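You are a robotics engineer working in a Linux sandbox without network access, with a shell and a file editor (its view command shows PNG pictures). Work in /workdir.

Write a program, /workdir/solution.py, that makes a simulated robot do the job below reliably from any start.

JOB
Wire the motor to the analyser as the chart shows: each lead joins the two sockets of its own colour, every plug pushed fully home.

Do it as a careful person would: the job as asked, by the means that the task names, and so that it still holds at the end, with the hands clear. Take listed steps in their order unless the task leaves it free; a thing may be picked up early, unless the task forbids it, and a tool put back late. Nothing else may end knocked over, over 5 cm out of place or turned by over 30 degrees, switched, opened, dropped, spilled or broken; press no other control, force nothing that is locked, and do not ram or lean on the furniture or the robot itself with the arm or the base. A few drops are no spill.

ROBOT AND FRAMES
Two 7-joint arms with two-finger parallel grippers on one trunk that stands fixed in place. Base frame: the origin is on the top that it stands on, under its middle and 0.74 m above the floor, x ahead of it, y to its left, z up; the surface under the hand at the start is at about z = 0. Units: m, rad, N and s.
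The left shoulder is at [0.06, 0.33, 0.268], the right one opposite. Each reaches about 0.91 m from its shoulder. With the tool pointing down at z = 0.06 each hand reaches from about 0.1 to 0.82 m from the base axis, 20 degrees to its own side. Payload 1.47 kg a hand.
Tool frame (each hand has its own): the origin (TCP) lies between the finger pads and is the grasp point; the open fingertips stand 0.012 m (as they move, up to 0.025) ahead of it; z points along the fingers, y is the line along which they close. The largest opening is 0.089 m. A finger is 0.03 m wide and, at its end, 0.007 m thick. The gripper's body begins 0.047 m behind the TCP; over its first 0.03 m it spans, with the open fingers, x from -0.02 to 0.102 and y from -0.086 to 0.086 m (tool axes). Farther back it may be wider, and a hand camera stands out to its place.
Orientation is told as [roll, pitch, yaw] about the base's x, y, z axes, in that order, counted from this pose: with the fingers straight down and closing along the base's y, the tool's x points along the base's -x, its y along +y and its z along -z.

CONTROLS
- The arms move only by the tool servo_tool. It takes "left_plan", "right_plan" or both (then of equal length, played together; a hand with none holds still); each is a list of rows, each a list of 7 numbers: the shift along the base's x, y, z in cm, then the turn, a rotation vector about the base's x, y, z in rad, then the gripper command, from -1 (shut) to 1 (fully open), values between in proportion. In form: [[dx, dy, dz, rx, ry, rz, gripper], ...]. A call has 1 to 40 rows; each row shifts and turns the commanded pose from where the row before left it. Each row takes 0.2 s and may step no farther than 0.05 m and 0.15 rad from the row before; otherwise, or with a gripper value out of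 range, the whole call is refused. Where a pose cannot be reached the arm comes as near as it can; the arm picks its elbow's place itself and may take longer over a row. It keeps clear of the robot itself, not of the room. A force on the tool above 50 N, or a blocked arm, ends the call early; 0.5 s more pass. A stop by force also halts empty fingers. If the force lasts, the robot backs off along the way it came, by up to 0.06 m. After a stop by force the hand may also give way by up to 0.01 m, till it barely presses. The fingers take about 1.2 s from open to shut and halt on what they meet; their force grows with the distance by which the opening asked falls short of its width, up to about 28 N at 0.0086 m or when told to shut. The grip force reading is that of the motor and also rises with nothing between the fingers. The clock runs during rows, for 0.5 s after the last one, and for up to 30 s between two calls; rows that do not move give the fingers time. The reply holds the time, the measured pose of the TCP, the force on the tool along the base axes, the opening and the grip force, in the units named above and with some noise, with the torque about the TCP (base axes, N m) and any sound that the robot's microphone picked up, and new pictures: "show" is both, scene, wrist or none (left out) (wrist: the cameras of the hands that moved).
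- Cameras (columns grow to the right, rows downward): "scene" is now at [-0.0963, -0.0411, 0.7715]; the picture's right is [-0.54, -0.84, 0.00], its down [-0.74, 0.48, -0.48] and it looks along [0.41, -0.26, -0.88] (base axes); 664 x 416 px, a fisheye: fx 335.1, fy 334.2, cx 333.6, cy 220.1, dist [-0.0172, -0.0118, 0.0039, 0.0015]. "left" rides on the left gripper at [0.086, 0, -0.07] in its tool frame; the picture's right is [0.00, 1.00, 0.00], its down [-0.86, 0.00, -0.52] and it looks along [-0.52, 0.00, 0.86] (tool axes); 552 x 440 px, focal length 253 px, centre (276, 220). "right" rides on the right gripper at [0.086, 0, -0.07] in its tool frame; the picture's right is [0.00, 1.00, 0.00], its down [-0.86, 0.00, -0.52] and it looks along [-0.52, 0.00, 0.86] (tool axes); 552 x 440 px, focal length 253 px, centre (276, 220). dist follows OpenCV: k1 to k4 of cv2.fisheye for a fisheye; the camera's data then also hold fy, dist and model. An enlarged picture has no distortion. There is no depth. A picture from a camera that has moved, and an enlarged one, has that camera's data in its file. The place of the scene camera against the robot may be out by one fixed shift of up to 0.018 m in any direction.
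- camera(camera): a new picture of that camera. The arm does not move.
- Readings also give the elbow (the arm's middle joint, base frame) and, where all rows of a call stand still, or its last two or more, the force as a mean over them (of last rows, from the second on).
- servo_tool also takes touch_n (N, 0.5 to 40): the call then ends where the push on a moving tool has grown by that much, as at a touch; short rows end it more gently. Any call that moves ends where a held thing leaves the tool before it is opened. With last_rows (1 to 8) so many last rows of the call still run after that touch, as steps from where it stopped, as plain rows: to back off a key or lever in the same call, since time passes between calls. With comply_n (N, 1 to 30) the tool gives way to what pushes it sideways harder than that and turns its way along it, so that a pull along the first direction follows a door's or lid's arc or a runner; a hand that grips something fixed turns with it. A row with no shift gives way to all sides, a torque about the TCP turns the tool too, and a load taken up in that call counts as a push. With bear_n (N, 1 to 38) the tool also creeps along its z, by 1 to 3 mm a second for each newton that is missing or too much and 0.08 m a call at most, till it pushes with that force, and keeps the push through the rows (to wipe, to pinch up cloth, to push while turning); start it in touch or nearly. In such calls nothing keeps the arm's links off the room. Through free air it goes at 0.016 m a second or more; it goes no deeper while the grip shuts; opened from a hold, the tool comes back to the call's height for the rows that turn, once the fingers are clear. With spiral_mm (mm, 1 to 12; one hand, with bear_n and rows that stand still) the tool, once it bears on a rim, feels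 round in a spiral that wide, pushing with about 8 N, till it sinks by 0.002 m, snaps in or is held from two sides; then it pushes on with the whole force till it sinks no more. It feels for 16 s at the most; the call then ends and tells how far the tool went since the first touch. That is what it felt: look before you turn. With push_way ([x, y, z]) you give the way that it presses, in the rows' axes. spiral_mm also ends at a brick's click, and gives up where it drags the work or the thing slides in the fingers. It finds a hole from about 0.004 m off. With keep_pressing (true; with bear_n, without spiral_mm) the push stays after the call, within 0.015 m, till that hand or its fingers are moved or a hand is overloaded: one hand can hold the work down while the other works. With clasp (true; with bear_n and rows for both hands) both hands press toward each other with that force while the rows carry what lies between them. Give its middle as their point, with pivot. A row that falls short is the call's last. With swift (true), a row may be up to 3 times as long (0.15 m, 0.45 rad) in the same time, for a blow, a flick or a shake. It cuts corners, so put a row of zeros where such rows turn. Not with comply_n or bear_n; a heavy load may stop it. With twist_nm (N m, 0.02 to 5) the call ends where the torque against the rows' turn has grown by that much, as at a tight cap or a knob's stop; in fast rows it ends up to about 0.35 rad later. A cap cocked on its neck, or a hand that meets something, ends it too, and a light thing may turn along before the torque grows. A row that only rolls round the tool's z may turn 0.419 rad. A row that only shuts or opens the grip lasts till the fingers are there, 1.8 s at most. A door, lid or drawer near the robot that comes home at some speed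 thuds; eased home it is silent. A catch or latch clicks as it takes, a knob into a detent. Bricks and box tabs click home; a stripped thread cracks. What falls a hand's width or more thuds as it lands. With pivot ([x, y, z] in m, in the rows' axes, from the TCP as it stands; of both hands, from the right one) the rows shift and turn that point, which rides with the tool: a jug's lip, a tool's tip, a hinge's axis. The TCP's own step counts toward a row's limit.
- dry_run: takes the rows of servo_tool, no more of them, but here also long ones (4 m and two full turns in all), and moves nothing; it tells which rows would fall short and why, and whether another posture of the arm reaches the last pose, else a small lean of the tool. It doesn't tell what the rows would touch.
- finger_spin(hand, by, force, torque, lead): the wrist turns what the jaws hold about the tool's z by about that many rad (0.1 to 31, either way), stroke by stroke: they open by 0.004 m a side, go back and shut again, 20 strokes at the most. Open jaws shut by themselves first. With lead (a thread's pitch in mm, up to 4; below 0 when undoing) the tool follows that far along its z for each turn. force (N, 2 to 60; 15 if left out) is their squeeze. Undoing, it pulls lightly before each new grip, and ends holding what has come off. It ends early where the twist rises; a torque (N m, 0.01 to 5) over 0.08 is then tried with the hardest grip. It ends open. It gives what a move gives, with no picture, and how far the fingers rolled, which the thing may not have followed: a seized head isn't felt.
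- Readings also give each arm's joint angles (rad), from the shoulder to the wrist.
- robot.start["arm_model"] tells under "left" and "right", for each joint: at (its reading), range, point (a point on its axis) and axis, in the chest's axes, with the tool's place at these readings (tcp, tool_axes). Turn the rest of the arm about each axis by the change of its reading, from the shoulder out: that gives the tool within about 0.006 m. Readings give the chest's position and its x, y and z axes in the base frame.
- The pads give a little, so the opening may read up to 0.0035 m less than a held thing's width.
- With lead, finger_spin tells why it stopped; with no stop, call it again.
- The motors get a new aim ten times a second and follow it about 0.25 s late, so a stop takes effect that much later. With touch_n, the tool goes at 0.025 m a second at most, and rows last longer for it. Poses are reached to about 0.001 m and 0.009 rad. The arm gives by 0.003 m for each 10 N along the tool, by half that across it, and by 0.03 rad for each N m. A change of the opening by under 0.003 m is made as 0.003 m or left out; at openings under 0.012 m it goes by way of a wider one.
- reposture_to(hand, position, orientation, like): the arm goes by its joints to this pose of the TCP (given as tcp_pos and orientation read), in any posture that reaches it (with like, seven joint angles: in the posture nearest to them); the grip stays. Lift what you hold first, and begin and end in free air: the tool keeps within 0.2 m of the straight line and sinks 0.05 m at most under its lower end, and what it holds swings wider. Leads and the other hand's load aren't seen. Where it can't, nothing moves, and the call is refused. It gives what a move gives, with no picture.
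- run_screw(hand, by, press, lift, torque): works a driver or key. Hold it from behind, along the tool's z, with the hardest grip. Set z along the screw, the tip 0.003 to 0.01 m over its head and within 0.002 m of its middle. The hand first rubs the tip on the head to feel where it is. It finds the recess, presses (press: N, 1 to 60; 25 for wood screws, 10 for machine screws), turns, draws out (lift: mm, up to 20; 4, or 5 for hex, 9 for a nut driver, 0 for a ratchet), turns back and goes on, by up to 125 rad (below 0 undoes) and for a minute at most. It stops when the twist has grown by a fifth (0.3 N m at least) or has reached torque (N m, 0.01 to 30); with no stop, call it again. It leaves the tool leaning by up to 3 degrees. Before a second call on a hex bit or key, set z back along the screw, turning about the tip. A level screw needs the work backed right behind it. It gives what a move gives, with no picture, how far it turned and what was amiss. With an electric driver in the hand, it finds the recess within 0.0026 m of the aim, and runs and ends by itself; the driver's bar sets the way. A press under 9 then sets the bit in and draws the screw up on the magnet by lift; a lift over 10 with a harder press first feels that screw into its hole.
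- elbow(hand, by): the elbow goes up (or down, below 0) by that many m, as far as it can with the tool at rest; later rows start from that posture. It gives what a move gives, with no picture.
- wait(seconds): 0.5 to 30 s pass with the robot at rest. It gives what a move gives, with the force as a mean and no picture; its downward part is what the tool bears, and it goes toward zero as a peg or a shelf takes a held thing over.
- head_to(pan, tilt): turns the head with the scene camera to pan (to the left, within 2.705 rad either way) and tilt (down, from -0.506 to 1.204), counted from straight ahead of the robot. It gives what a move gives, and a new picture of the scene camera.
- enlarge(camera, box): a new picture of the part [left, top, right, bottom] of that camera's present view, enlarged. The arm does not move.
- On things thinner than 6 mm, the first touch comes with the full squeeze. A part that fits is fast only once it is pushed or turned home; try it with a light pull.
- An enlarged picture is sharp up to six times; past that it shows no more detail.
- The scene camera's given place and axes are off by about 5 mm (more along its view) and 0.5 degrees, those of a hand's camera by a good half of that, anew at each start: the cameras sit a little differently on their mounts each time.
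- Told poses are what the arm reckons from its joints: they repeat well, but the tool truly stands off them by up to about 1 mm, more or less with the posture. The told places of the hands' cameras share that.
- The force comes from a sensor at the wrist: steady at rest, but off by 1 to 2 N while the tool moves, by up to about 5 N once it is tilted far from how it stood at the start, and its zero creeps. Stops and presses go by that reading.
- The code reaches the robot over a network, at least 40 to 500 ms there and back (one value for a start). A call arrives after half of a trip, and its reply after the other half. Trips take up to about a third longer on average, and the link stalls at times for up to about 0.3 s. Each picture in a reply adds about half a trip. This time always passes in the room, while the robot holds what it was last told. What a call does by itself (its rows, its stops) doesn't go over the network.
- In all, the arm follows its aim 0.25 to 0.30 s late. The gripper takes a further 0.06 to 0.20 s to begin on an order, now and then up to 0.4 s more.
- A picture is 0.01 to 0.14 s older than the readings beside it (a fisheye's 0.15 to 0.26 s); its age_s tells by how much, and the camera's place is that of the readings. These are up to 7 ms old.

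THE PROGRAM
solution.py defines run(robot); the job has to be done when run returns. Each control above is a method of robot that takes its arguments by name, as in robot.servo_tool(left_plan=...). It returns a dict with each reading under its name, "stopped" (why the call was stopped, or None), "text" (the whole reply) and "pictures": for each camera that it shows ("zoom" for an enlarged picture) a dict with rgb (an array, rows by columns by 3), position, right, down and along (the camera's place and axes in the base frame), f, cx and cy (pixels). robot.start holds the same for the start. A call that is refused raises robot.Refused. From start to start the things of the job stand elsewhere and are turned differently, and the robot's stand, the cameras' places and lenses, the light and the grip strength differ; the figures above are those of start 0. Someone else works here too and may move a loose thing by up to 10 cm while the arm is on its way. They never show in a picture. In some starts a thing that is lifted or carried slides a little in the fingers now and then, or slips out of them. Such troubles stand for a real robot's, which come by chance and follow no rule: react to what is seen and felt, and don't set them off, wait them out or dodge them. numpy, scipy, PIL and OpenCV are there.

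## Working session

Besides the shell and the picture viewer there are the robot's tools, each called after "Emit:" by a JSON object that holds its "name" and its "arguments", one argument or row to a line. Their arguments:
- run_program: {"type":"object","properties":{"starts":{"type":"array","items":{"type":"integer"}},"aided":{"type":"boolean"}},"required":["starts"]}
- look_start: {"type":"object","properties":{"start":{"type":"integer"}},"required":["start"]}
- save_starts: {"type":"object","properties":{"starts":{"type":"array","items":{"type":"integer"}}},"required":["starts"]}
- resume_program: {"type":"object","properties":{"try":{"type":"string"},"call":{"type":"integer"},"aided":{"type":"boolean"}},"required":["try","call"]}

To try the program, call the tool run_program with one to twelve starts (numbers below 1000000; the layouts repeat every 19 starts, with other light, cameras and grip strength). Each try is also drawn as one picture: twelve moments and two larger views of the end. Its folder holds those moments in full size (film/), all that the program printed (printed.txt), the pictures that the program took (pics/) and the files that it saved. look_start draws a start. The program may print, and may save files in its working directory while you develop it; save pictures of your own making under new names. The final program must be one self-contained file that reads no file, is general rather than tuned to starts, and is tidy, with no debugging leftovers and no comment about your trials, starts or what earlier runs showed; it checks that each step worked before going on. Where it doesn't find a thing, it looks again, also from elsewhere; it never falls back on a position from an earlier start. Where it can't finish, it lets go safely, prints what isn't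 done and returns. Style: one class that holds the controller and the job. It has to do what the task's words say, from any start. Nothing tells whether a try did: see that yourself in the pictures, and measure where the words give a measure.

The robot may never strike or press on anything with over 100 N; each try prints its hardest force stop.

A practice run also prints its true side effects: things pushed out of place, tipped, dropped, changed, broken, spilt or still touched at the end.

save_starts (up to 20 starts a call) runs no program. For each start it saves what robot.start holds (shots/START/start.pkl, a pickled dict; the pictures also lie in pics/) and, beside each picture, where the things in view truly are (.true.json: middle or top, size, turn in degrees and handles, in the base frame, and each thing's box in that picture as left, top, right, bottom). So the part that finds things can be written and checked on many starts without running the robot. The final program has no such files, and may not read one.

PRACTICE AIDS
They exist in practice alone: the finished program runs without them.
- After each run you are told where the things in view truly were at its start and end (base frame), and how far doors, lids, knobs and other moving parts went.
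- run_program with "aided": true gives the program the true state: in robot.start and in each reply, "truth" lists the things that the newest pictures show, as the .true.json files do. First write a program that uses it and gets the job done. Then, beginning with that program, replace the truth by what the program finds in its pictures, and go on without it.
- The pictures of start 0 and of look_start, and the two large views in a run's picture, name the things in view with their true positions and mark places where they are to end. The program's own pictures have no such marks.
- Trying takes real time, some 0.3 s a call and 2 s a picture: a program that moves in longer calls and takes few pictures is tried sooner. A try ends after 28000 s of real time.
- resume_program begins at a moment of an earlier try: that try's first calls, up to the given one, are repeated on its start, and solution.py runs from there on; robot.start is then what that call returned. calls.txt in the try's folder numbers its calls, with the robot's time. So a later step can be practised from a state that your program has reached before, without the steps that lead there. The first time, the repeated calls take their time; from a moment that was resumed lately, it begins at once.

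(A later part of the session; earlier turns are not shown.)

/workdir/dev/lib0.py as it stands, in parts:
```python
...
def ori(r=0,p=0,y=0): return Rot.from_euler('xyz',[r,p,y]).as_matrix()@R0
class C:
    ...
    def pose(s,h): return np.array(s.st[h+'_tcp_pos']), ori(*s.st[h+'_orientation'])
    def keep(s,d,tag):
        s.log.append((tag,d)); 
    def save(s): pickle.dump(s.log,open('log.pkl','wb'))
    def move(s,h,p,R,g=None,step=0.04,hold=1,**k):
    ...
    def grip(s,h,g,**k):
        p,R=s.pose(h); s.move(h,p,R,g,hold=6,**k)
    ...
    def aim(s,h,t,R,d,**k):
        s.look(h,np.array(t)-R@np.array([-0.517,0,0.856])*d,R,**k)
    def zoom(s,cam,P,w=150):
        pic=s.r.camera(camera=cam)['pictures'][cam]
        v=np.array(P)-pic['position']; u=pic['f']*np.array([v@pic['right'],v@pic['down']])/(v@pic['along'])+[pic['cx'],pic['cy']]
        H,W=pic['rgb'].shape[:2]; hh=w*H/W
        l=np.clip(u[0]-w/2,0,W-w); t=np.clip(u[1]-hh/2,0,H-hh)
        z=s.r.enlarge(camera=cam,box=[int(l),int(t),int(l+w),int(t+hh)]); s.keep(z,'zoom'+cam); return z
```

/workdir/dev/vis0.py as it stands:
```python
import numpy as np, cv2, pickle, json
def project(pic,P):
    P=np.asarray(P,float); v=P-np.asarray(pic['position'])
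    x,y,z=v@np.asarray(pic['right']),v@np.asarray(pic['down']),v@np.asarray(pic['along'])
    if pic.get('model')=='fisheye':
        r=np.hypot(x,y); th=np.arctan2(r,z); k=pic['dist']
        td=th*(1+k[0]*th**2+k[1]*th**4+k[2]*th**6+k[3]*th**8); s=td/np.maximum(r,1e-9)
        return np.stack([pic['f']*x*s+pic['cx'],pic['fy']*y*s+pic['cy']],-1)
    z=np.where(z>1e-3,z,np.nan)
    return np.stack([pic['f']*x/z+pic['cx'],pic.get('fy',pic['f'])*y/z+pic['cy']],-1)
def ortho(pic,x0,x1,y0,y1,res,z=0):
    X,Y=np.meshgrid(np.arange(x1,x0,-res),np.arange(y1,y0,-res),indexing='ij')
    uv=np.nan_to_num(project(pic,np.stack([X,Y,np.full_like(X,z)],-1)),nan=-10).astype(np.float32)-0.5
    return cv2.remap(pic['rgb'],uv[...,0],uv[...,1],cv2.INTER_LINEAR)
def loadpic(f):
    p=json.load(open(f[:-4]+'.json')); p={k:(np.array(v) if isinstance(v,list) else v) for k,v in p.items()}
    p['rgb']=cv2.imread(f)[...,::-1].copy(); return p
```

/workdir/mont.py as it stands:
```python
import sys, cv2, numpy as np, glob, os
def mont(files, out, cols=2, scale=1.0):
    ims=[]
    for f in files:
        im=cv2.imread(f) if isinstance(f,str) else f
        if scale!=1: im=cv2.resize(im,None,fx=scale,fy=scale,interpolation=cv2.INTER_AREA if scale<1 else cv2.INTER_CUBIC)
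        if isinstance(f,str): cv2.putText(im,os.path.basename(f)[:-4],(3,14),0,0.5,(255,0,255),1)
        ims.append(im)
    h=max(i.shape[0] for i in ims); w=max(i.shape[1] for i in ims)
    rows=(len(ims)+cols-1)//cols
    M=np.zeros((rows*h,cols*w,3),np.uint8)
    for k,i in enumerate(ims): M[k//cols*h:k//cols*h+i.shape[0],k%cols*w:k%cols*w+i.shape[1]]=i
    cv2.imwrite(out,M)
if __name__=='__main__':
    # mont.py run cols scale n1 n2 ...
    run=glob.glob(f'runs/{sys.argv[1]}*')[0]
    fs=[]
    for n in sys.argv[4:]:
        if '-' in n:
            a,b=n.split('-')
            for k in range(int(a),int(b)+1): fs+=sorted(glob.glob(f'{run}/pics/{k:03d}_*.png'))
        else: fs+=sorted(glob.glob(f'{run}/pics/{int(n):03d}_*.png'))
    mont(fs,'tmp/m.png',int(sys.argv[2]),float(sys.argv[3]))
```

View /workdir/tmp/m.png

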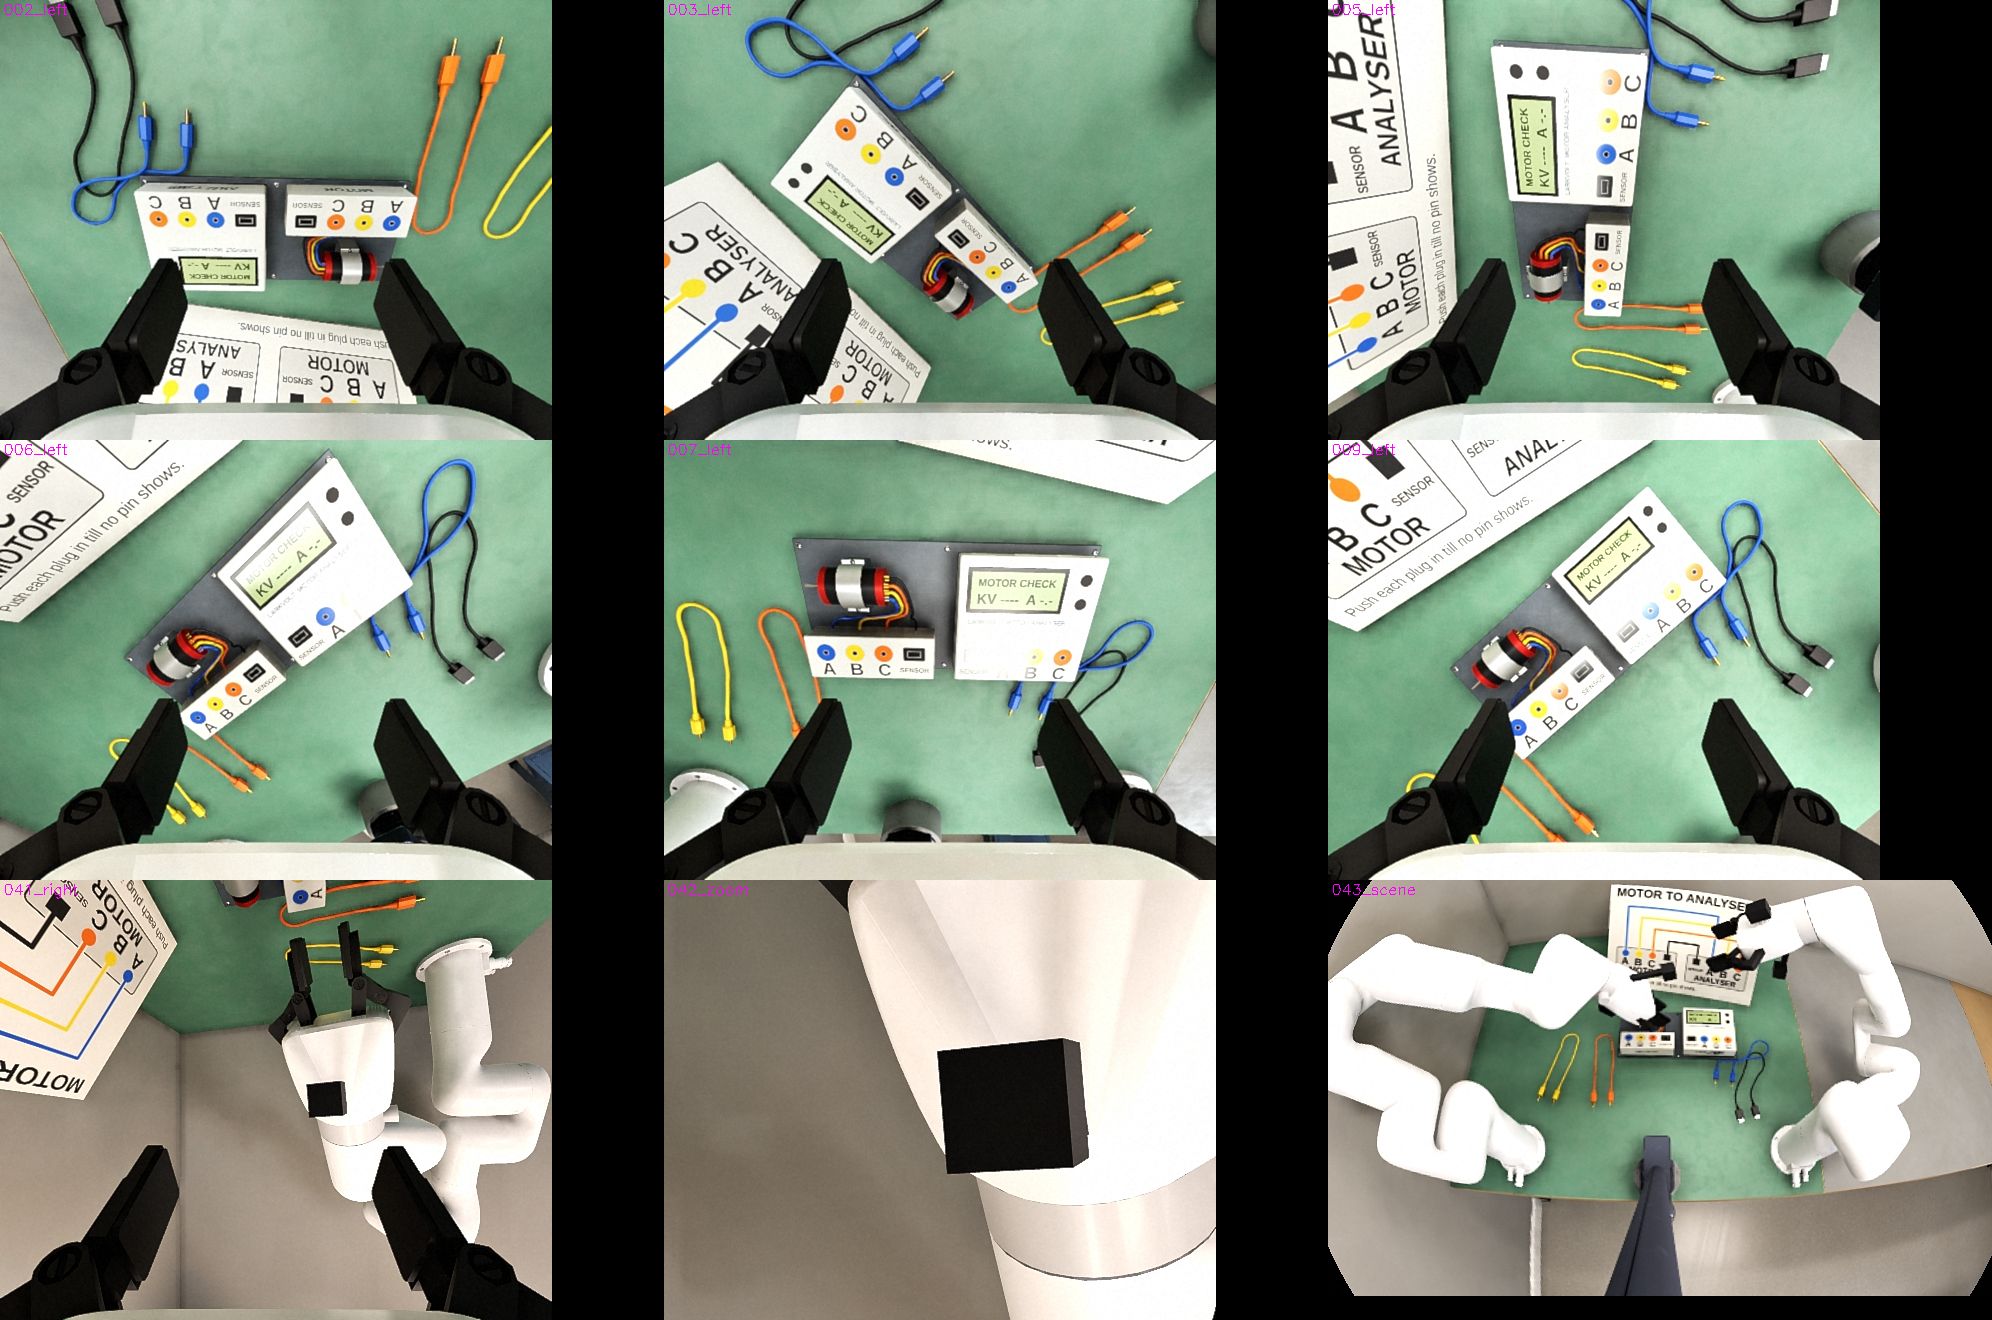

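```bash
cd /workdir; cat > dev/kin0.py <<'EOF'
import numpy as np, pickle
from scipy.spatial.transform import Rotation as Rot
def rot(a,t):
    K=np.array([[0,-a[2],a[1]],[a[2],0,-a[0]],[-a[1],a[0],0]]); return np.eye(3)+np.sin(t)*K+(1-np.cos(t))*K@K
class Arm:
    def __init__(s,start,h):
        m=start['arm_model'][h]; c=np.array(start['chest position'])
        s.at=np.array(m['at']); s.rng=np.array(m['range']); s.pt=np.array(m['point'])+c; s.ax=np.array(m['axis']); s.ax/=np.linalg.norm(s.ax,axis=1)[:,None]
        s.tcp=np.array(m['tcp'])+c; s.R=np.array(m['tool_axes']).T
        fr=s.frames(np.zeros(7))
        s.pt=np.array([fr[i][0]@s.pt[i]+fr[i][1] for i in range(7)]); s.ax=np.array([fr[i][0]@s.ax[i] for i in range(7)])
        s.tcp=fr[7][0]@s.tcp+fr[7][1]; s.R=fr[7][0]@s.R; s.at=np.zeros(7)
    def frames(s,q):
        R=np.eye(3); t=np.zeros(3); out=[(R,t)]
        for i in range(7):
            r=rot(s.ax[i],q[i]-s.at[i]); t=t+R@(s.pt[i]-r@s.pt[i]); R=R@r; out.append((R,t))
        return out
    def fk(s,q):
        R,t=s.frames(q)[7]; return R@s.tcp+t,R@s.R
if __name__=='__main__':
    np.set_printoptions(precision=4,suppress=True)
    for i in (0,5):
      d=pickle.load(open(f'shots/{i}/start.pkl','rb'))
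      for h in ('left','right'):
        a=Arm(d,h); print(h); print(np.hstack([a.pt,a.ax])); print(a.tcp); print(a.R)
    d=pickle.load(open(f'shots/0/start.pkl','rb'))
    for tag,r in pickle.load(open('runs/003_start0/log.pkl','rb'))[:22:2]:
        if tag in('left','right'):
            print(Arm(d,tag).fk(r[tag+'_joint angles'])[0]-r[tag+'_tcp_pos'])
EOF
python3 dev/kin0.py
cat > solution.py <<'EOF'
import sys; sys.path.insert(0,'/workdir/dev')
from lib0 import *
def run(robot):
    c=C(robot)
    r=robot.dry_run(left_plan=[[-10,0,-5,0,0,0.5,1]]); print(r)
    r=robot.dry_run(left_plan=[[-10,0,-5,0,0,-1.5,1]]); print(r)
    r=robot.dry_run(left_plan=[[-45,-10,-15,0,0,0,1]]); print(r)
    r=robot.dry_run(left_plan=[[0,0,-35,0,0,0,1]]); print(r)
    c.move('right',[0.35,-0.25,0.25],ori(0,0,0))
    c.move('left',[0.38,0.1,0.22],ori(0,0,0),g=-0.7)
    c.aim('right',[0.38,0.1,0.29],ori(0,-0.9,1.4),0.35)
    p,R=c.pose('right')
    c.zoom('right',[0.38,0.1,0.27],180)
    c.move('left',[0.38,0.1,0.22],ori(0,0,1.5708),g=-0.7)
    c.zoom('right',[0.38,0.1,0.27],180)
    c.zoom('right',[0.38,0.1,0.23],92)
    c.grip('left',1)
    c.zoom('right',[0.38,0.1,0.27],180)
    c.grip('left',-0.3)
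    c.zoom('right',[0.38,0.1,0.27],180)
    c.move('right',[0.35,-0.25,0.25],ori(0,0,0))
    c.move('left',[0.38,0.2,0.25],ori(0,0,0.3),g=1)
    c.aim('right',[0.0,0,0.15],ori(0,0.5,2.5-3.14),0.4)
    c.keep(robot.head_to(pan=0,tilt=1.2),'head')
    c.move('right',[0.35,-0.25,0.25],ori(0,0,0))
    for by in (0.03,-0.06):
        r=robot.elbow(hand='right',by=by); print(r['text']); c.st=r
    c.move('right',[0.35,-0.24,0.25],ori(0,0,0))
    c.move('right',[0.35,-0.25,0.25],ori(0,0,0))
    q=c.st['right_joint angles']
    r=robot.reposture_to(hand='right',position=[0.35,-0.25,0.25],orientation=[0,0,0],like=[0.3,-0.5,0,2.3,0,1.3,-2.8]); print(r['text']); c.st=r
    c.move('right',[0.35,-0.24,0.25],ori(0,0,0))
    c.move('right',[0.35,-0.25,0.15],ori(0,0,0))
    c.move('right',[0.35,-0.25,0.25],ori(0,0,0))
    r=robot.reposture_to(hand='right',position=[0.35,-0.25,0.25],orientation=[0,0,0],like=[0.3,-0.5,0,2.3,0,1.3,2.8]); print(r['text']); c.st=r
    c.save()
EOF
```

```text
left
[[ 0.06    0.3301  0.2679  0.      0.     -1.    ]
 [ 0.06    0.3301  0.2679  0.0001  1.      0.    ]
 [ 0.06    0.3301  0.561  -0.0001  0.     -1.    ]
 [ 0.1125  0.3301  0.5609  0.      1.     -0.    ]
 [ 0.035   0.3301  0.9034 -0.0001 -0.0001 -1.    ]
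 [ 0.035   0.3301  0.9034 -0.0001  1.     -0.0001]
 [-0.041   0.3301  1.0003 -0.     -0.0001 -1.    ]]
[-0.041   0.3301  1.1501]
[[-1.      0.0002  0.    ]
 [-0.0002 -1.      0.0001]
 [ 0.      0.0001  1.    ]]
right
[[ 0.06   -0.3299  0.2679  0.      0.      1.    ]
 [ 0.06   -0.3299  0.2679 -0.0001  1.      0.    ]
 [ 0.06   -0.3299  0.5609  0.      0.      1.    ]
 [ 0.1125 -0.3298  0.5609 -0.      1.     -0.    ]
 [ 0.035  -0.3298  0.9034  0.      0.      1.    ]
 [ 0.035  -0.3298  0.9034 -0.      1.     -0.    ]
 [-0.0409 -0.3299  1.0004  0.0001  0.0001  1.    ]]
[-0.041  -0.3299  1.1502]
[[-1.     -0.      0.0001]
 [ 0.     -1.      0.0001]
 [ 0.0001  0.0001  1.    ]]
left
[[ 0.06    0.33    0.268   0.      0.     -1.    ]
 [ 0.06    0.33    0.268   0.      1.      0.    ]
 [ 0.06    0.33    0.5611  0.      0.0001 -1.    ]
 [ 0.1125  0.33    0.5611 -0.      1.     -0.    ]
 [ 0.035   0.33    0.9036 -0.     -0.     -1.    ]
 [ 0.035   0.33    0.9036 -0.0001  1.     -0.0001]
 [-0.041   0.33    1.0007 -0.     -0.0001 -1.    ]]
[-0.0409  0.33    1.1505]
[[-1.      0.0002  0.    ]
 [-0.0002 -1.      0.0001]
 [ 0.      0.0001  1.    ]]
right
[[ 0.06   -0.33    0.268   0.      0.      1.    ]
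 [ 0.06   -0.33    0.268   0.0001  1.      0.    ]
 [ 0.06   -0.3301  0.5611 -0.     -0.0001  1.    ]
 [ 0.1125 -0.33    0.561  -0.      1.      0.    ]
 [ 0.0351 -0.33    0.9035 -0.     -0.      1.    ]
 [ 0.0351 -0.33    0.9035  0.0001  1.      0.    ]
 [-0.0409 -0.33    1.0005 -0.0001 -0.      1.    ]]
[-0.041  -0.33    1.1503]
[[-1.     -0.0001 -0.0001]
 [ 0.0001 -1.     -0.    ]
 [-0.0001 -0.      1.    ]]
[ 0.0003 -0.0007  0.0001]
[ 0.0003 -0.0001  0.0007]
[0.0006 0.0006 0.0002]
[ 0.0001 -0.0001  0.0006]
[0.0005 0.0003 0.0001]
[0.0005 0.0003 0.0002]
[-0.0006 -0.     -0.0002]
[0.0003 0.0002 0.0004]
[-0.0001 -0.0001 -0.    ]
[-0.0001 -0.0004 -0.0003]
[ 0.0001  0.     -0.0004]
```

Emit:
{"name": "run_program", "arguments": {
  "starts": [0],
  "aided": true
}}

```text
start 0: the program ran to its end; ended at 51 s after 34 calls; force stops 0; side effects: none; picture: runs/004_start0/film.png
truly, at the start (base frame, m): blue phase lead middle [0.315, -0.233, 0.004]; blue phase plug middle [0.255, -0.146, 0.006], turned 81.0 degrees; blue phase plug middle [0.248, -0.187, 0.006], turned 81.0 degrees; yellow phase lead middle [0.308, 0.246, 0.003]; yellow phase plug middle [0.211, 0.294, 0.006], turned 75.0 degrees; yellow phase plug middle [0.2, 0.253, 0.006], turned 75.0 degrees; orange phase lead middle [0.301, 0.138, 0.003]; orange phase plug middle [0.194, 0.155, 0.006], turned 92.0 degrees; orange phase plug middle [0.196, 0.113, 0.006], turned 92.0 degrees; sensor lead middle [0.254, -0.234, 0.003]; sensor plug middle [0.152, -0.196, 0.006], turned 102.0 degrees; sensor plug middle [0.161, -0.238, 0.006], turned 102.0 degrees; wiring chart middle [0.613, -0.073, 0.133], turned -101.0 degrees; motor test rig middle [0.375, -0.053, 0.027], turned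 -91.0 degrees
truly, at the end (base frame, m): blue phase lead middle [0.315, -0.233, 0.004]; blue phase plug middle [0.255, -0.146, 0.006], turned 81.0 degrees; blue phase plug middle [0.248, -0.187, 0.006], turned 81.0 degrees; yellow phase lead middle [0.308, 0.246, 0.003]; yellow phase plug middle [0.211, 0.294, 0.006], turned 75.0 degrees; yellow phase plug middle [0.2, 0.253, 0.006], turned 75.0 degrees; orange phase lead middle [0.301, 0.138, 0.003]; orange phase plug middle [0.194, 0.155, 0.006], turned 92.0 degrees; orange phase plug middle [0.196, 0.113, 0.006], turned 92.0 degrees; sensor lead middle [0.254, -0.234, 0.003]; sensor plug middle [0.152, -0.196, 0.006], turned 102.0 degrees; sensor plug middle [0.161, -0.238, 0.006], turned 102.0 degrees; motor test rig middle [0.375, -0.053, 0.027], turned -91.0 degrees; wiring chart middle [0.613, -0.073, 0.133], turned -101.0 degrees
 of: [6.283, -1.571]"]
right [ 0.35 -0.25  0.25] -> [0.3502, -0.2496, 0.25] [0.0, 0.0, -0.003] F [0.1, 0.1, 0.0] w 0.0888 0.1 None 37.4 q [1.801, -1.405, -0.876, 2.41, -0.916, 1.873, -1.904] 0.3
    ["right joints allow a turn about the tool's z of: [6.283, -1.571]"]
t: 39.9
left_tcp_pos: [0.3803, 0.2001, 0.25]
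left_orientation: [-0.005, 0.0, 0.304]
left_ft_force: [-0.3, -0.1, 0.2]
left_torque: [0.02, -0.05, 0.0]
left_width: 0.0888
left_grip_force: 0.0
left_joint angles: [0.442, -0.44, -0.052, 2.402, -0.019, 1.176, -2.435]
left_elbow: [-0.0089, 0.3659, 0.5549]
right_tcp_pos: [0.3498, -0.2501, 0.2499]
right_orientation: [-0.002, -0.002, -0.002]
right_ft_force: [-0.2, 0.1, 0.1]
right_torque: [-0.01, -0.05, 0.01]
right_width: 0.0888
right_grip_force: 0.0
right_joint angles: [0.344, -0.609, -0.061, 2.52, -0.04, 1.227, -2.831]
right_elbow: [-0.056, -0.375, 0.5381]
chest position: [0.0, 0.0001, 0.2679]
chest axes: [[1.0, 0.0, 0.0], [0.0, 1.0, 0.0], [0.0, 0.0, 1.0]]
head pan, tilt: [0.0, 1.199]
right [ 0.35 -0.24  0.25] -> [0.3499, -0.2395, 0.2497] [-0.002, 0.005, 0.005] F [-0.3, -0.3, 0.0] w 0.0888 0.0 None 41.0 q [0.361, -0.592, -0.049, 2.508, -0.028, 1.229, -2.817] 0.3
    ["right joints allow a turn about the tool's z of: [6.283, -1.571]"]
right [ 0.35 -0.25  0.15] -> [0.3504, -0.2502, 0.1511] [0.007, 0.0, -0.002] F [0.1, -0.3, 0.3] w 0.0888 0.0 None 42.5 q [0.356, -0.492, -0.093, 2.735, -0.049, 0.894, -2.836] 0.6
    ["right joints allow a turn about the tool's z of: [6.283, -1.047]"]
right [ 0.35 -0.25  0.25] -> [0.3499, -0.2502, 0.2496] [0.0, -0.005, -0.002] F [-0.1, -0.2, -0.1] w 0.0888 0.1 None 43.9 q [0.344, -0.613, -0.061, 2.525, -0.04, 1.223, -2.833] 0.4
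    ["right joints allow a turn about the tool's z of: [6.283, -1.571]"]
t: 51.4
left_tcp_pos: [0.3803, 0.2001, 0.2499]
left_orientation: [-0.005, 0.0, 0.304]
left_ft_force: [-0.4, -0.1, 0.1]
left_torque: [0.02, -0.06, 0.0]
left_width: 0.0888
left_grip_force: 0.1
left_joint angles: [0.442, -0.44, -0.052, 2.402, -0.019, 1.176, -2.435]
left_elbow: [-0.0089, 0.3659, 0.5549]
right_tcp_pos: [0.3495, -0.2499, 0.2498]
right_orientation: [-0.003, -0.002, -0.002]
right_ft_force: [-0.3, 0.1, -0.3]
right_torque: [-0.02, -0.04, -0.01]
right_width: 0.0888
right_grip_force: 0.0
right_joint angles: [-0.412, -0.728, 0.546, 2.505, 0.363, 1.304, 3.058]
right_elbow: [-0.0771, -0.24, 0.5169]
chest position: [0.0, 0.0001, 0.2679]
chest axes: [[1.0, 0.0, 0.0], [0.0, 1.0, 0.0], [0.0, 0.0, 1.0]]
head pan, tilt: [0.0, 1.199]
```

```bash
cd /workdir; cut -c1-900 runs/004_start0/printed.txt | grep -v -E "^(left_|chest|head|right_(ft|torq|wid|grip))" | head -42; python3 - <<'EOF'
import glob
from mont import mont
fs=sorted(glob.glob('runs/004_start0/pics/*.png'))
print([f.split('/')[-1] for f in fs])
mont([f for f in fs[3:] if 'zoom' in f]+[fs[3],fs[6]]+fs[-2:],'tmp/m.png',3)
EOF
```

```text
{'stopped': None, 'text': 'every row is in reach', 'every row is in reach': '', 'truth': [{'name': 'blue phase lead', 'centre': [0.315, -0.233, 0.004], 'corners': [[0.278, -0.15, 0.006], [0.34, -0.296, 0.003], [0.362, -0.284, 0.002], [0.283, -0.151, 0.006]], 'top_z': 0.006}, {'name': 'blue phase plug', 'centre': [0.255, -0.146, 0.006], 'size': [0.013, 0.013, 0.048], 'yaw': 81.0, 'tilt': 90, 'foot_top_z': [0.0, 0.013]}, {'name': 'blue phase plug', 'centre': [0.248, -0.187, 0.006], 'size': [0.013, 0.013, 0.048], 'yaw': 81.0, 'tilt': 90, 'foot_top_z': [0.0, 0.013]}, {'name': 'yellow phase lead', 'centre': [0.308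, 0.246, 0.003], 'corners': [[0.222, 0.247, 0.006], [0.373, 0.216, 0.002], [0.381, 0.243, 0.002], [0.233, 0.287, 0.006]], 'top_z': 0.006}, {'name': 'yellow phase plug', 'centre': [0.211, 0.294, 0.006], 'size': [0.013, 0.013, 0.048], 'yaw': 75.0, 'tilt': 90, 'foot_top_z': [0.0, 0.013]
{'stopped': None, 'text': 'every row is in reach', 'every row is in reach': '', 'truth': [{'name': 'blue phase lead', 'centre': [0.315, -0.233, 0.004], 'corners': [[0.278, -0.15, 0.006], [0.34, -0.296, 0.003], [0.362, -0.284, 0.002], [0.283, -0.151, 0.006]], 'top_z': 0.006}, {'name': 'blue phase plug', 'centre': [0.255, -0.146, 0.006], 'size': [0.013, 0.013, 0.048], 'yaw': 81.0, 'tilt': 90, 'foot_top_z': [0.0, 0.013]}, {'name': 'blue phase plug', 'centre': [0.248, -0.187, 0.006], 'size': [0.013, 0.013, 0.048], 'yaw': 81.0, 'tilt': 90, 'foot_top_z': [0.0, 0.013]}, {'name': 'yellow phase lead', 'centre': [0.308, 0.246, 0.003], 'corners': [[0.222, 0.247, 0.006], [0.373, 0.216, 0.002], [0.381, 0.243, 0.002], [0.233, 0.287, 0.006]], 'top_z': 0.006}, {'name': 'yellow phase plug', 'centre': [0.211, 0.294, 0.006], 'size': [0.013, 0.013, 0.048], 'yaw': 75.0, 'tilt': 90, 'foot_top_z': [0.0, 0.013]
{'stopped': None, 'text': "left hand would fall short: row 1 (row 1: the arm would meet the robot's body; short by 0.095 m and 0.0 rad; no clear posture reaches the last pose from here)", 'left hand would fall short': "row 1 (row 1: the arm would meet the robot's body; short by 0.095 m and 0.0 rad; no clear posture reaches the last pose from here)", 'truth': [{'name': 'blue phase lead', 'centre': [0.315, -0.233, 0.004], 'corners': [[0.278, -0.15, 0.006], [0.34, -0.296, 0.003], [0.362, -0.284, 0.002], [0.283, -0.151, 0.006]], 'top_z': 0.006}, {'name': 'blue phase plug', 'centre': [0.255, -0.146, 0.006], 'size':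 [0.013, 0.013, 0.048], 'yaw': 81.0, 'tilt': 90, 'foot_top_z': [0.0, 0.013]}, {'name': 'blue phase plug', 'centre': [0.248, -0.187, 0.006], 'size': [0.013, 0.013, 0.048], 'yaw': 81.0, 'tilt': 90, 'foot_top_z': [0.0, 0.013]}, {'name': 'yellow phase lead', 'centre': [0.308, 0.246, 0.0
{'stopped': None, 'text': 'every row is in reach', 'every row is in reach': '', 'truth': [{'name': 'blue phase lead', 'centre': [0.315, -0.233, 0.004], 'corners': [[0.278, -0.15, 0.006], [0.34, -0.296, 0.003], [0.362, -0.284, 0.002], [0.283, -0.151, 0.006]], 'top_z': 0.006}, {'name': 'blue phase plug', 'centre': [0.255, -0.146, 0.006], 'size': [0.013, 0.013, 0.048], 'yaw': 81.0, 'tilt': 90, 'foot_top_z': [0.0, 0.013]}, {'name': 'blue phase plug', 'centre': [0.248, -0.187, 0.006], 'size': [0.013, 0.013, 0.048], 'yaw': 81.0, 'tilt': 90, 'foot_top_z': [0.0, 0.013]}, {'name': 'yellow phase lead', 'centre': [0.308, 0.246, 0.003], 'corners': [[0.222, 0.247, 0.006], [0.373, 0.216, 0.002], [0.381, 0.243, 0.002], [0.233, 0.287, 0.006]], 'top_z': 0.006}, {'name': 'yellow phase plug', 'centre': [0.211, 0.294, 0.006], 'size': [0.013, 0.013, 0.048], 'yaw': 75.0, 'tilt': 90, 'foot_top_z': [0.0, 0.013]
right [ 0.35 -0.25  0.25] -> [0.3498, -0.2498, 0.2494] [-0.002, 0.002, 0.002] F [0.0, 0.1, -0.1] w 0.0888 0.1 None 2.1 q [0.953, -0.724, -0.546, 2.505, -0.365, 1.304, -2.517] 0.4
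    ["right joints allow a turn about the tool's z of: [6.283, -1.571]"]
left [0.38 0.1  0.22] -> [0.3795, 0.1004, 0.2204] [0.005, 0.0, 0.0] F [0.0, 0.1, -0.1] w 0.0129 0.0 None 3.6 q [0.492, -0.243, 0.124, 2.316, 0.03, 1.07, -2.543] 0.4
    ["left joints allow a turn about the tool's z of: [0.524, -6.283]"]
right [ 0.3394 -0.1354  0.3583] -> [0.3392, -0.1365, 0.3563] [0.024, -0.881, 1.356] F [-0.1, -0.3, -0.5] w 0.0888 0.1 None 7.0 q [2.023, -2.021, -0.71, 2.569, -1.115, 1.517, -3.063] 1.4
    ["right joints allow a turn about the tool's z of: [6.283, 0.0]"]
left [0.38 0.1  0.22] -> [0.3798, 0.1005, 0.2203] [0.0, -0.003, 1.567] F [-0.1, 0.1, 0.1] w 0.0129 0.1 None 10.9 q [0.326, -0.251, 0.279, 2.316, 0.075, 1.07, -1.014] 0.8
    ["left joints allow a turn about the tool's z of: [2.094, -4.712]"]
left [0.3798 0.1005 0.2203] -> [0.3798, 0.1004, 0.2201] [0.0, -0.003, 1.565] F [-0.2, 0.1, 0.1] w 0.0888 0.1 None 14.7 q [0.326, -0.251, 0.279, 2.316, 0.075, 1.07, -1.016] 0.7
    ["left joints allow a turn about the tool's z of: [2.094, -4.712]"]
left [0.3798 0.1004 0.2201] -> [0.3798, 0.1004, 0.22] [0.0, -0.003, 1.565] F [-0.3, 0.0, 0.0] w 0.0313 0.0 None 17.9 q [0.326, -0.251, 0.279, 2.318, 0.075, 1.07, -1.016] 0.7
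    ["left joints allow a turn about the tool's z of: [2.094, -4.712]"]
right [ 0.35 -0.25  0.25] -> [0.3516, -0.2499, 0.2504] [0.0, -0.005, -0.003] F [0.0, -0.1, 0.1] w 0.0888 0.1 None 21.9 q [1.719, -1.312, -0.881, 2.423, -0.873, 1.784, -1.967] 1.0
    ["right joints allow a turn about the tool's z of: [6.283, -1.571]"]
left [0.38 0.2  0.25] -> [0.3801, 0.2002, 0.2498] [-0.005, 0.0, 0.302] F [-0.1, 0.0, 0.2] w 0.0888 0.1 None 24.8 q [0.443, -0.442, -0.052, 2.403, -0.019, 1.176, -2.436] 1.0
    ["left joints allow a turn about the tool's z of: [0.698, -6.283]"]
right [ 0.0197 -0.0147  0.447 ] -> [0.0201, -0.0144, 0.4472] [0.003, 0.501, -0.637] F [-0.2, 0.5, 0.0] w 0.0888 0.1 None 28.0 q [1.929, -0.782, -0.305, 2.169, 0.15, 1.382, -0.836] 1.2
    ["right joints allow a turn about the tool's z of: [4.538, -2.967]"]
right [ 0.35 -0.25  0.25] -> [0.35, -0.2507, 0.2498] [0.0, 0.002, -0.002] F [-0.2, -0.2, 0.2] w 0.0888 0.1 None 32.9 q [1.719, -1.318, -0.881, 2.424, -0.869, 1.789, -1.965] 0.9
    ["right joints allow a turn about the tool's z of: [6.283, -1.571]"]
t: 33.9
right_tcp_pos: [0.3497, -0.2503, 0.2499]
right_orientation: [-0.002, 0.002, -0.002]
right_joint angles: [1.641, -1.227, -0.876, 2.435, -0.819, 1.707, -2.026]
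right_elbow: [0.1191, -0.5909, 0.398]
t: 35.3
right_tcp_pos: [0.3498, -0.2502, 0.2501]
right_orientation: [0.002, 0.0, -0.002]
right_joint angles: [1.805, -1.412, -0.873, 2.412, -0.918, 1.88, -1.901]
right_elbow: [0.165, -0.5972, 0.3469]
right [ 0.35 -0.24  0.25] -> [0.3498, -0.2402, 0.2502] [0.0, 0.0, -0.003] F [-0.3, -0.3, 0.1] w 0.0888 0.2 None 36.4 q [1.827, -1.389, -0.881, 2.407, -0.915, 1.861, -1.883] 0.5
    ["right joints allow a turn about the tool's z of: [6.283, -1.571]"]
right [ 0.35 -0.25  0.25] -> [0.3502, -0.2496, 0.25] [0.0, 0.0, -0.003] F [0.1, 0.1, 0.0] w 0.0888 0.1 None 37.4 q [1.801, -1.405, -0.876, 2.41, -0.916, 1.873, -1.904] 0.3
    ["right joints allow a turn about the tool's z of: [6.283, -1.571]"]
t: 39.9
right_tcp_pos: [0.3498, -0.2501, 0.2499]
right_orientation: [-0.002, -0.002, -0.002]
right_joint angles: [0.344, -0.609, -0.061, 2.52, -0.04, 1.227, -2.831]
['000_left.png', '000_right.png', '000_scene.png', '007_right.png', '009_right.png', '010_zoom.png', '012_right.png', '013_zoom.png', '014_right.png', '015_zoom.png', '018_right.png', '019_zoom.png', '021_right.png', '022_zoom.png', '026_right.png', '028_scene.png']
```

View /workdir/tmp/m.png

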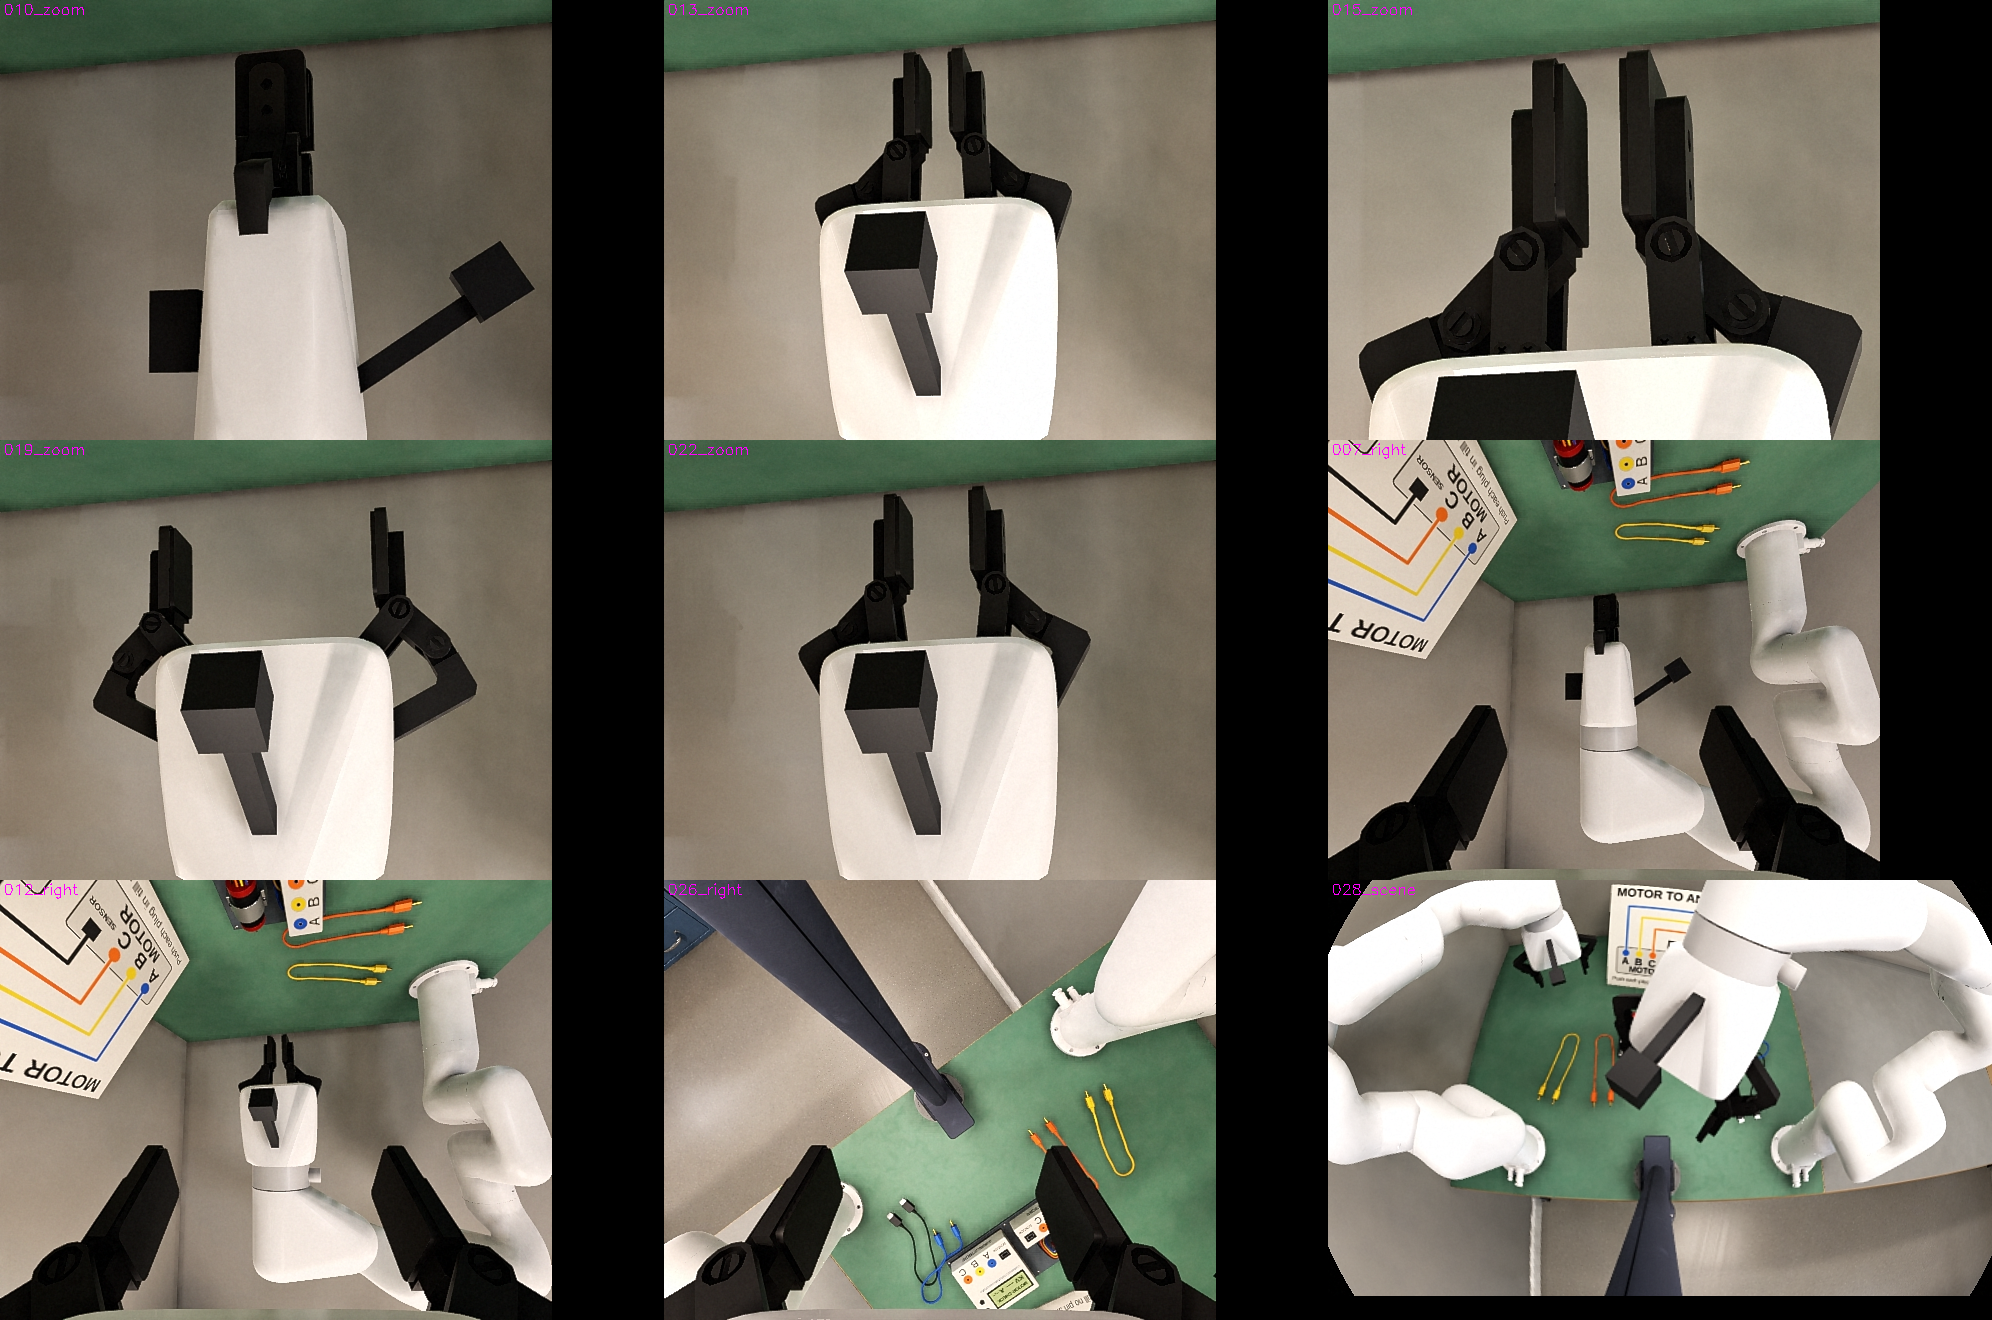

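```bash
cd /workdir; cat > tmp/a.py <<'EOF'
import sys; sys.path.insert(0,'dev')
from vis0 import *; from lib0 import ori
from mont import mont
log=pickle.load(open('runs/004_start0/log.pkl','rb'))
def rect(pic,p,R,ax,off,rng,res):
    a0,a1,z0,z1=rng
    A,Z=np.meshgrid(np.arange(a0,a1,res),np.arange(z0,z1,res))
    L=np.zeros(A.shape+(3,)); L[...,ax]=A; L[...,2]=Z; L[...,1-ax]=off
    uv=np.nan_to_num(project(pic,p+L@R.T),nan=-9).astype(np.float32)-0.5
    im=cv2.remap(pic['rgb'],uv[...,0],uv[...,1],cv2.INTER_CUBIC)[...,::-1].copy()
    im=(255*(im/255.)**0.6).astype(np.uint8)
    st=0.01 if res<0.0004 else 0.02
    for a in np.arange(np.ceil(a0/st)*st,a1,st):
        for z in np.arange(np.ceil(z0/st)*st,z1,st):
            cv2.circle(im,(int(round((a-a0)/res)),int(round((z-z0)/res))),2 if abs(a)<1e-4 or abs(z)<1e-4 else 1,(0,0,255),-1)
    return im
P='runs/004_start0/pics/'
p1=np.array([0.3795,0.1004,0.2204]);R1=ori(0.005,0,0); p2=np.array([0.3798,0.1005,0.2203]);R2=ori(0,-0.003,1.567)
ims=[rect(loadpic(P+'010_zoom.png'),p1,R1,0,0,(-0.08,0.12,-0.16,0.04),0.0003),
 rect(loadpic(P+'015_zoom.png'),p2,R2,1,0.012,(-0.07,0.07,-0.09,0.04),0.0002),
 rect(loadpic(P+'009_right.png'),p1,R1,0,0,(-0.15,0.18,-0.33,0.04),0.0006),
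 rect(loadpic(P+'012_right.png'),p2,R2,1,0,(-0.18,0.18,-0.33,0.04),0.0006)]
mont(ims,'tmp/m.png',2)
EOF
python3 tmp/a.py
```

```text
(no output)
```

View /workdir/tmp/m.png

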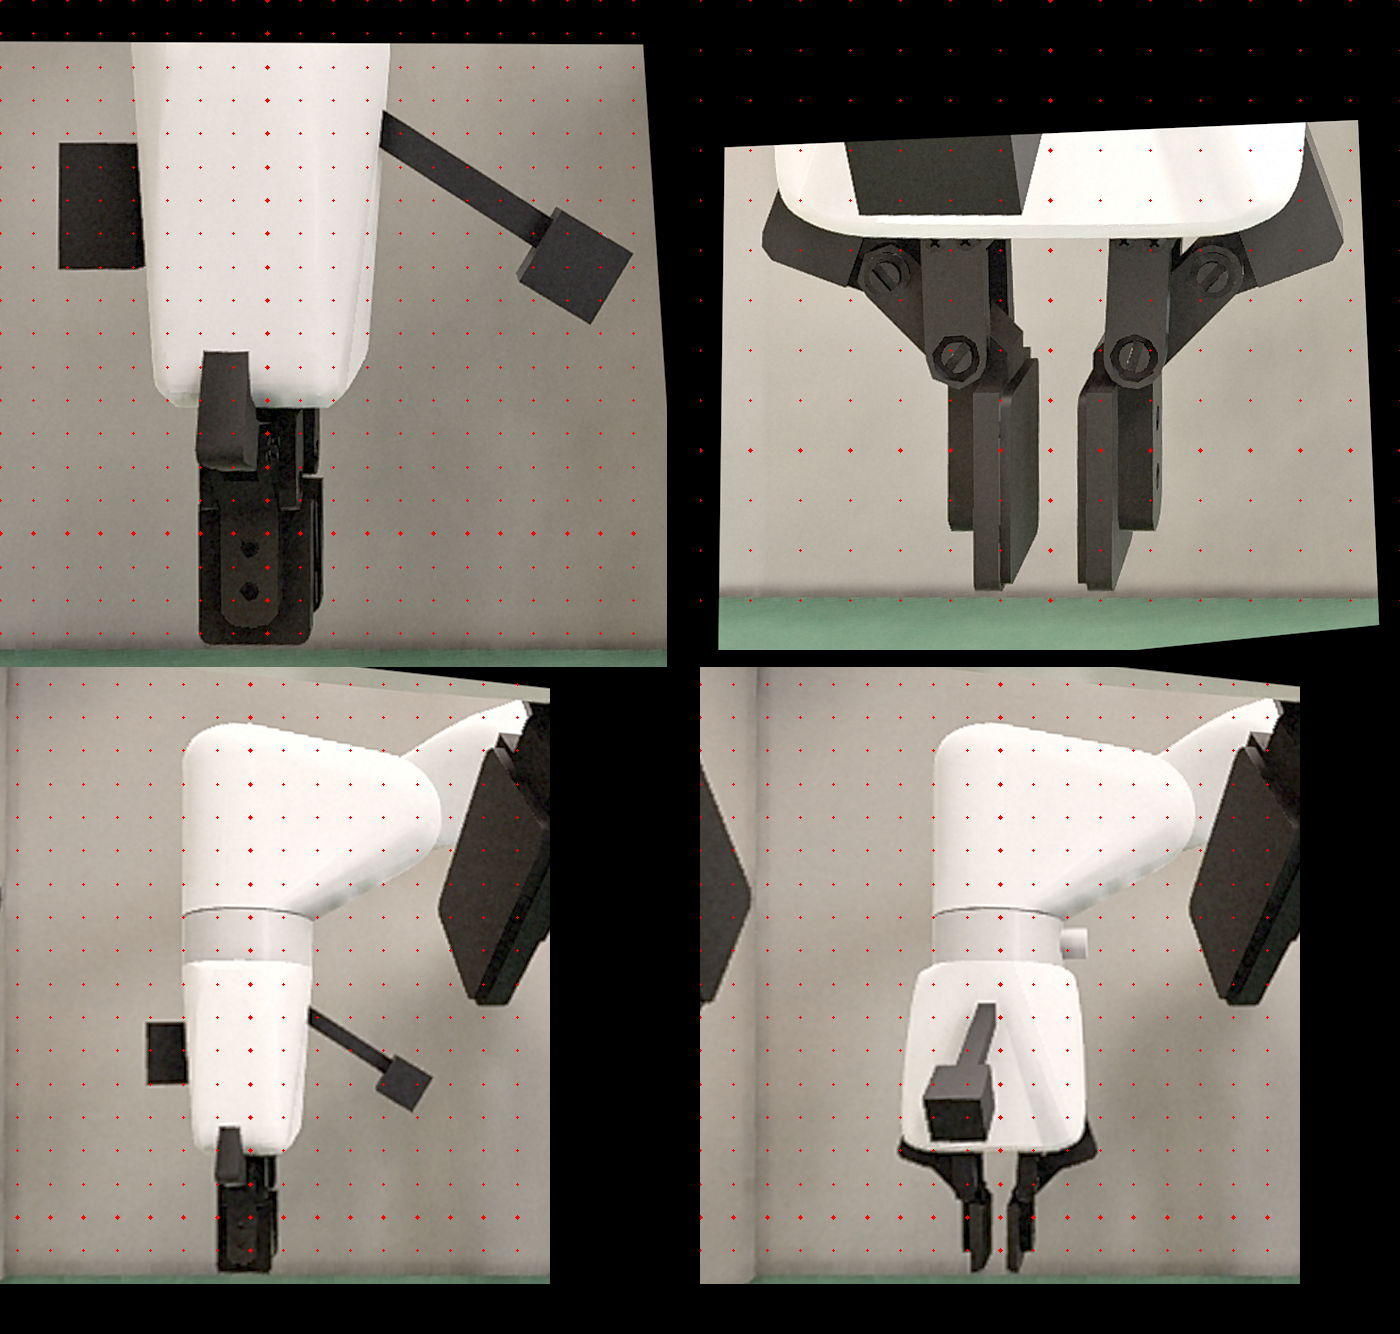

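```bash
cd /workdir; cat > tmp/a.py <<'EOF'
import sys; sys.path.insert(0,'dev')
from vis0 import *; from lib0 import ori
from mont import mont
import glob
ims=[]
for f in ['002_start0/pics/002_left','002_start0/pics/004_left','003_start0/pics/002_left','003_start0/pics/007_left','003_start0/pics/005_left','002_start0/pics/014_right']:
    p=loadpic('runs/'+f+'.png')
    im=ortho(p,0.28,0.46,-0.22,0.12,0.0004,z=0.04)[...,::-1].copy()
    for x in np.arange(0.28,0.46,0.02):
        for y in np.arange(-0.22,0.12,0.02):
            cv2.circle(im,(int(round((0.12-y)/0.0004)),int(round((0.46-x)/0.0004))),1,(0,0,255),-1)
    ims.append(im)
mont(ims,'tmp/m.png',2)
EOF
python3 tmp/a.py
```

```text
(no output)
```

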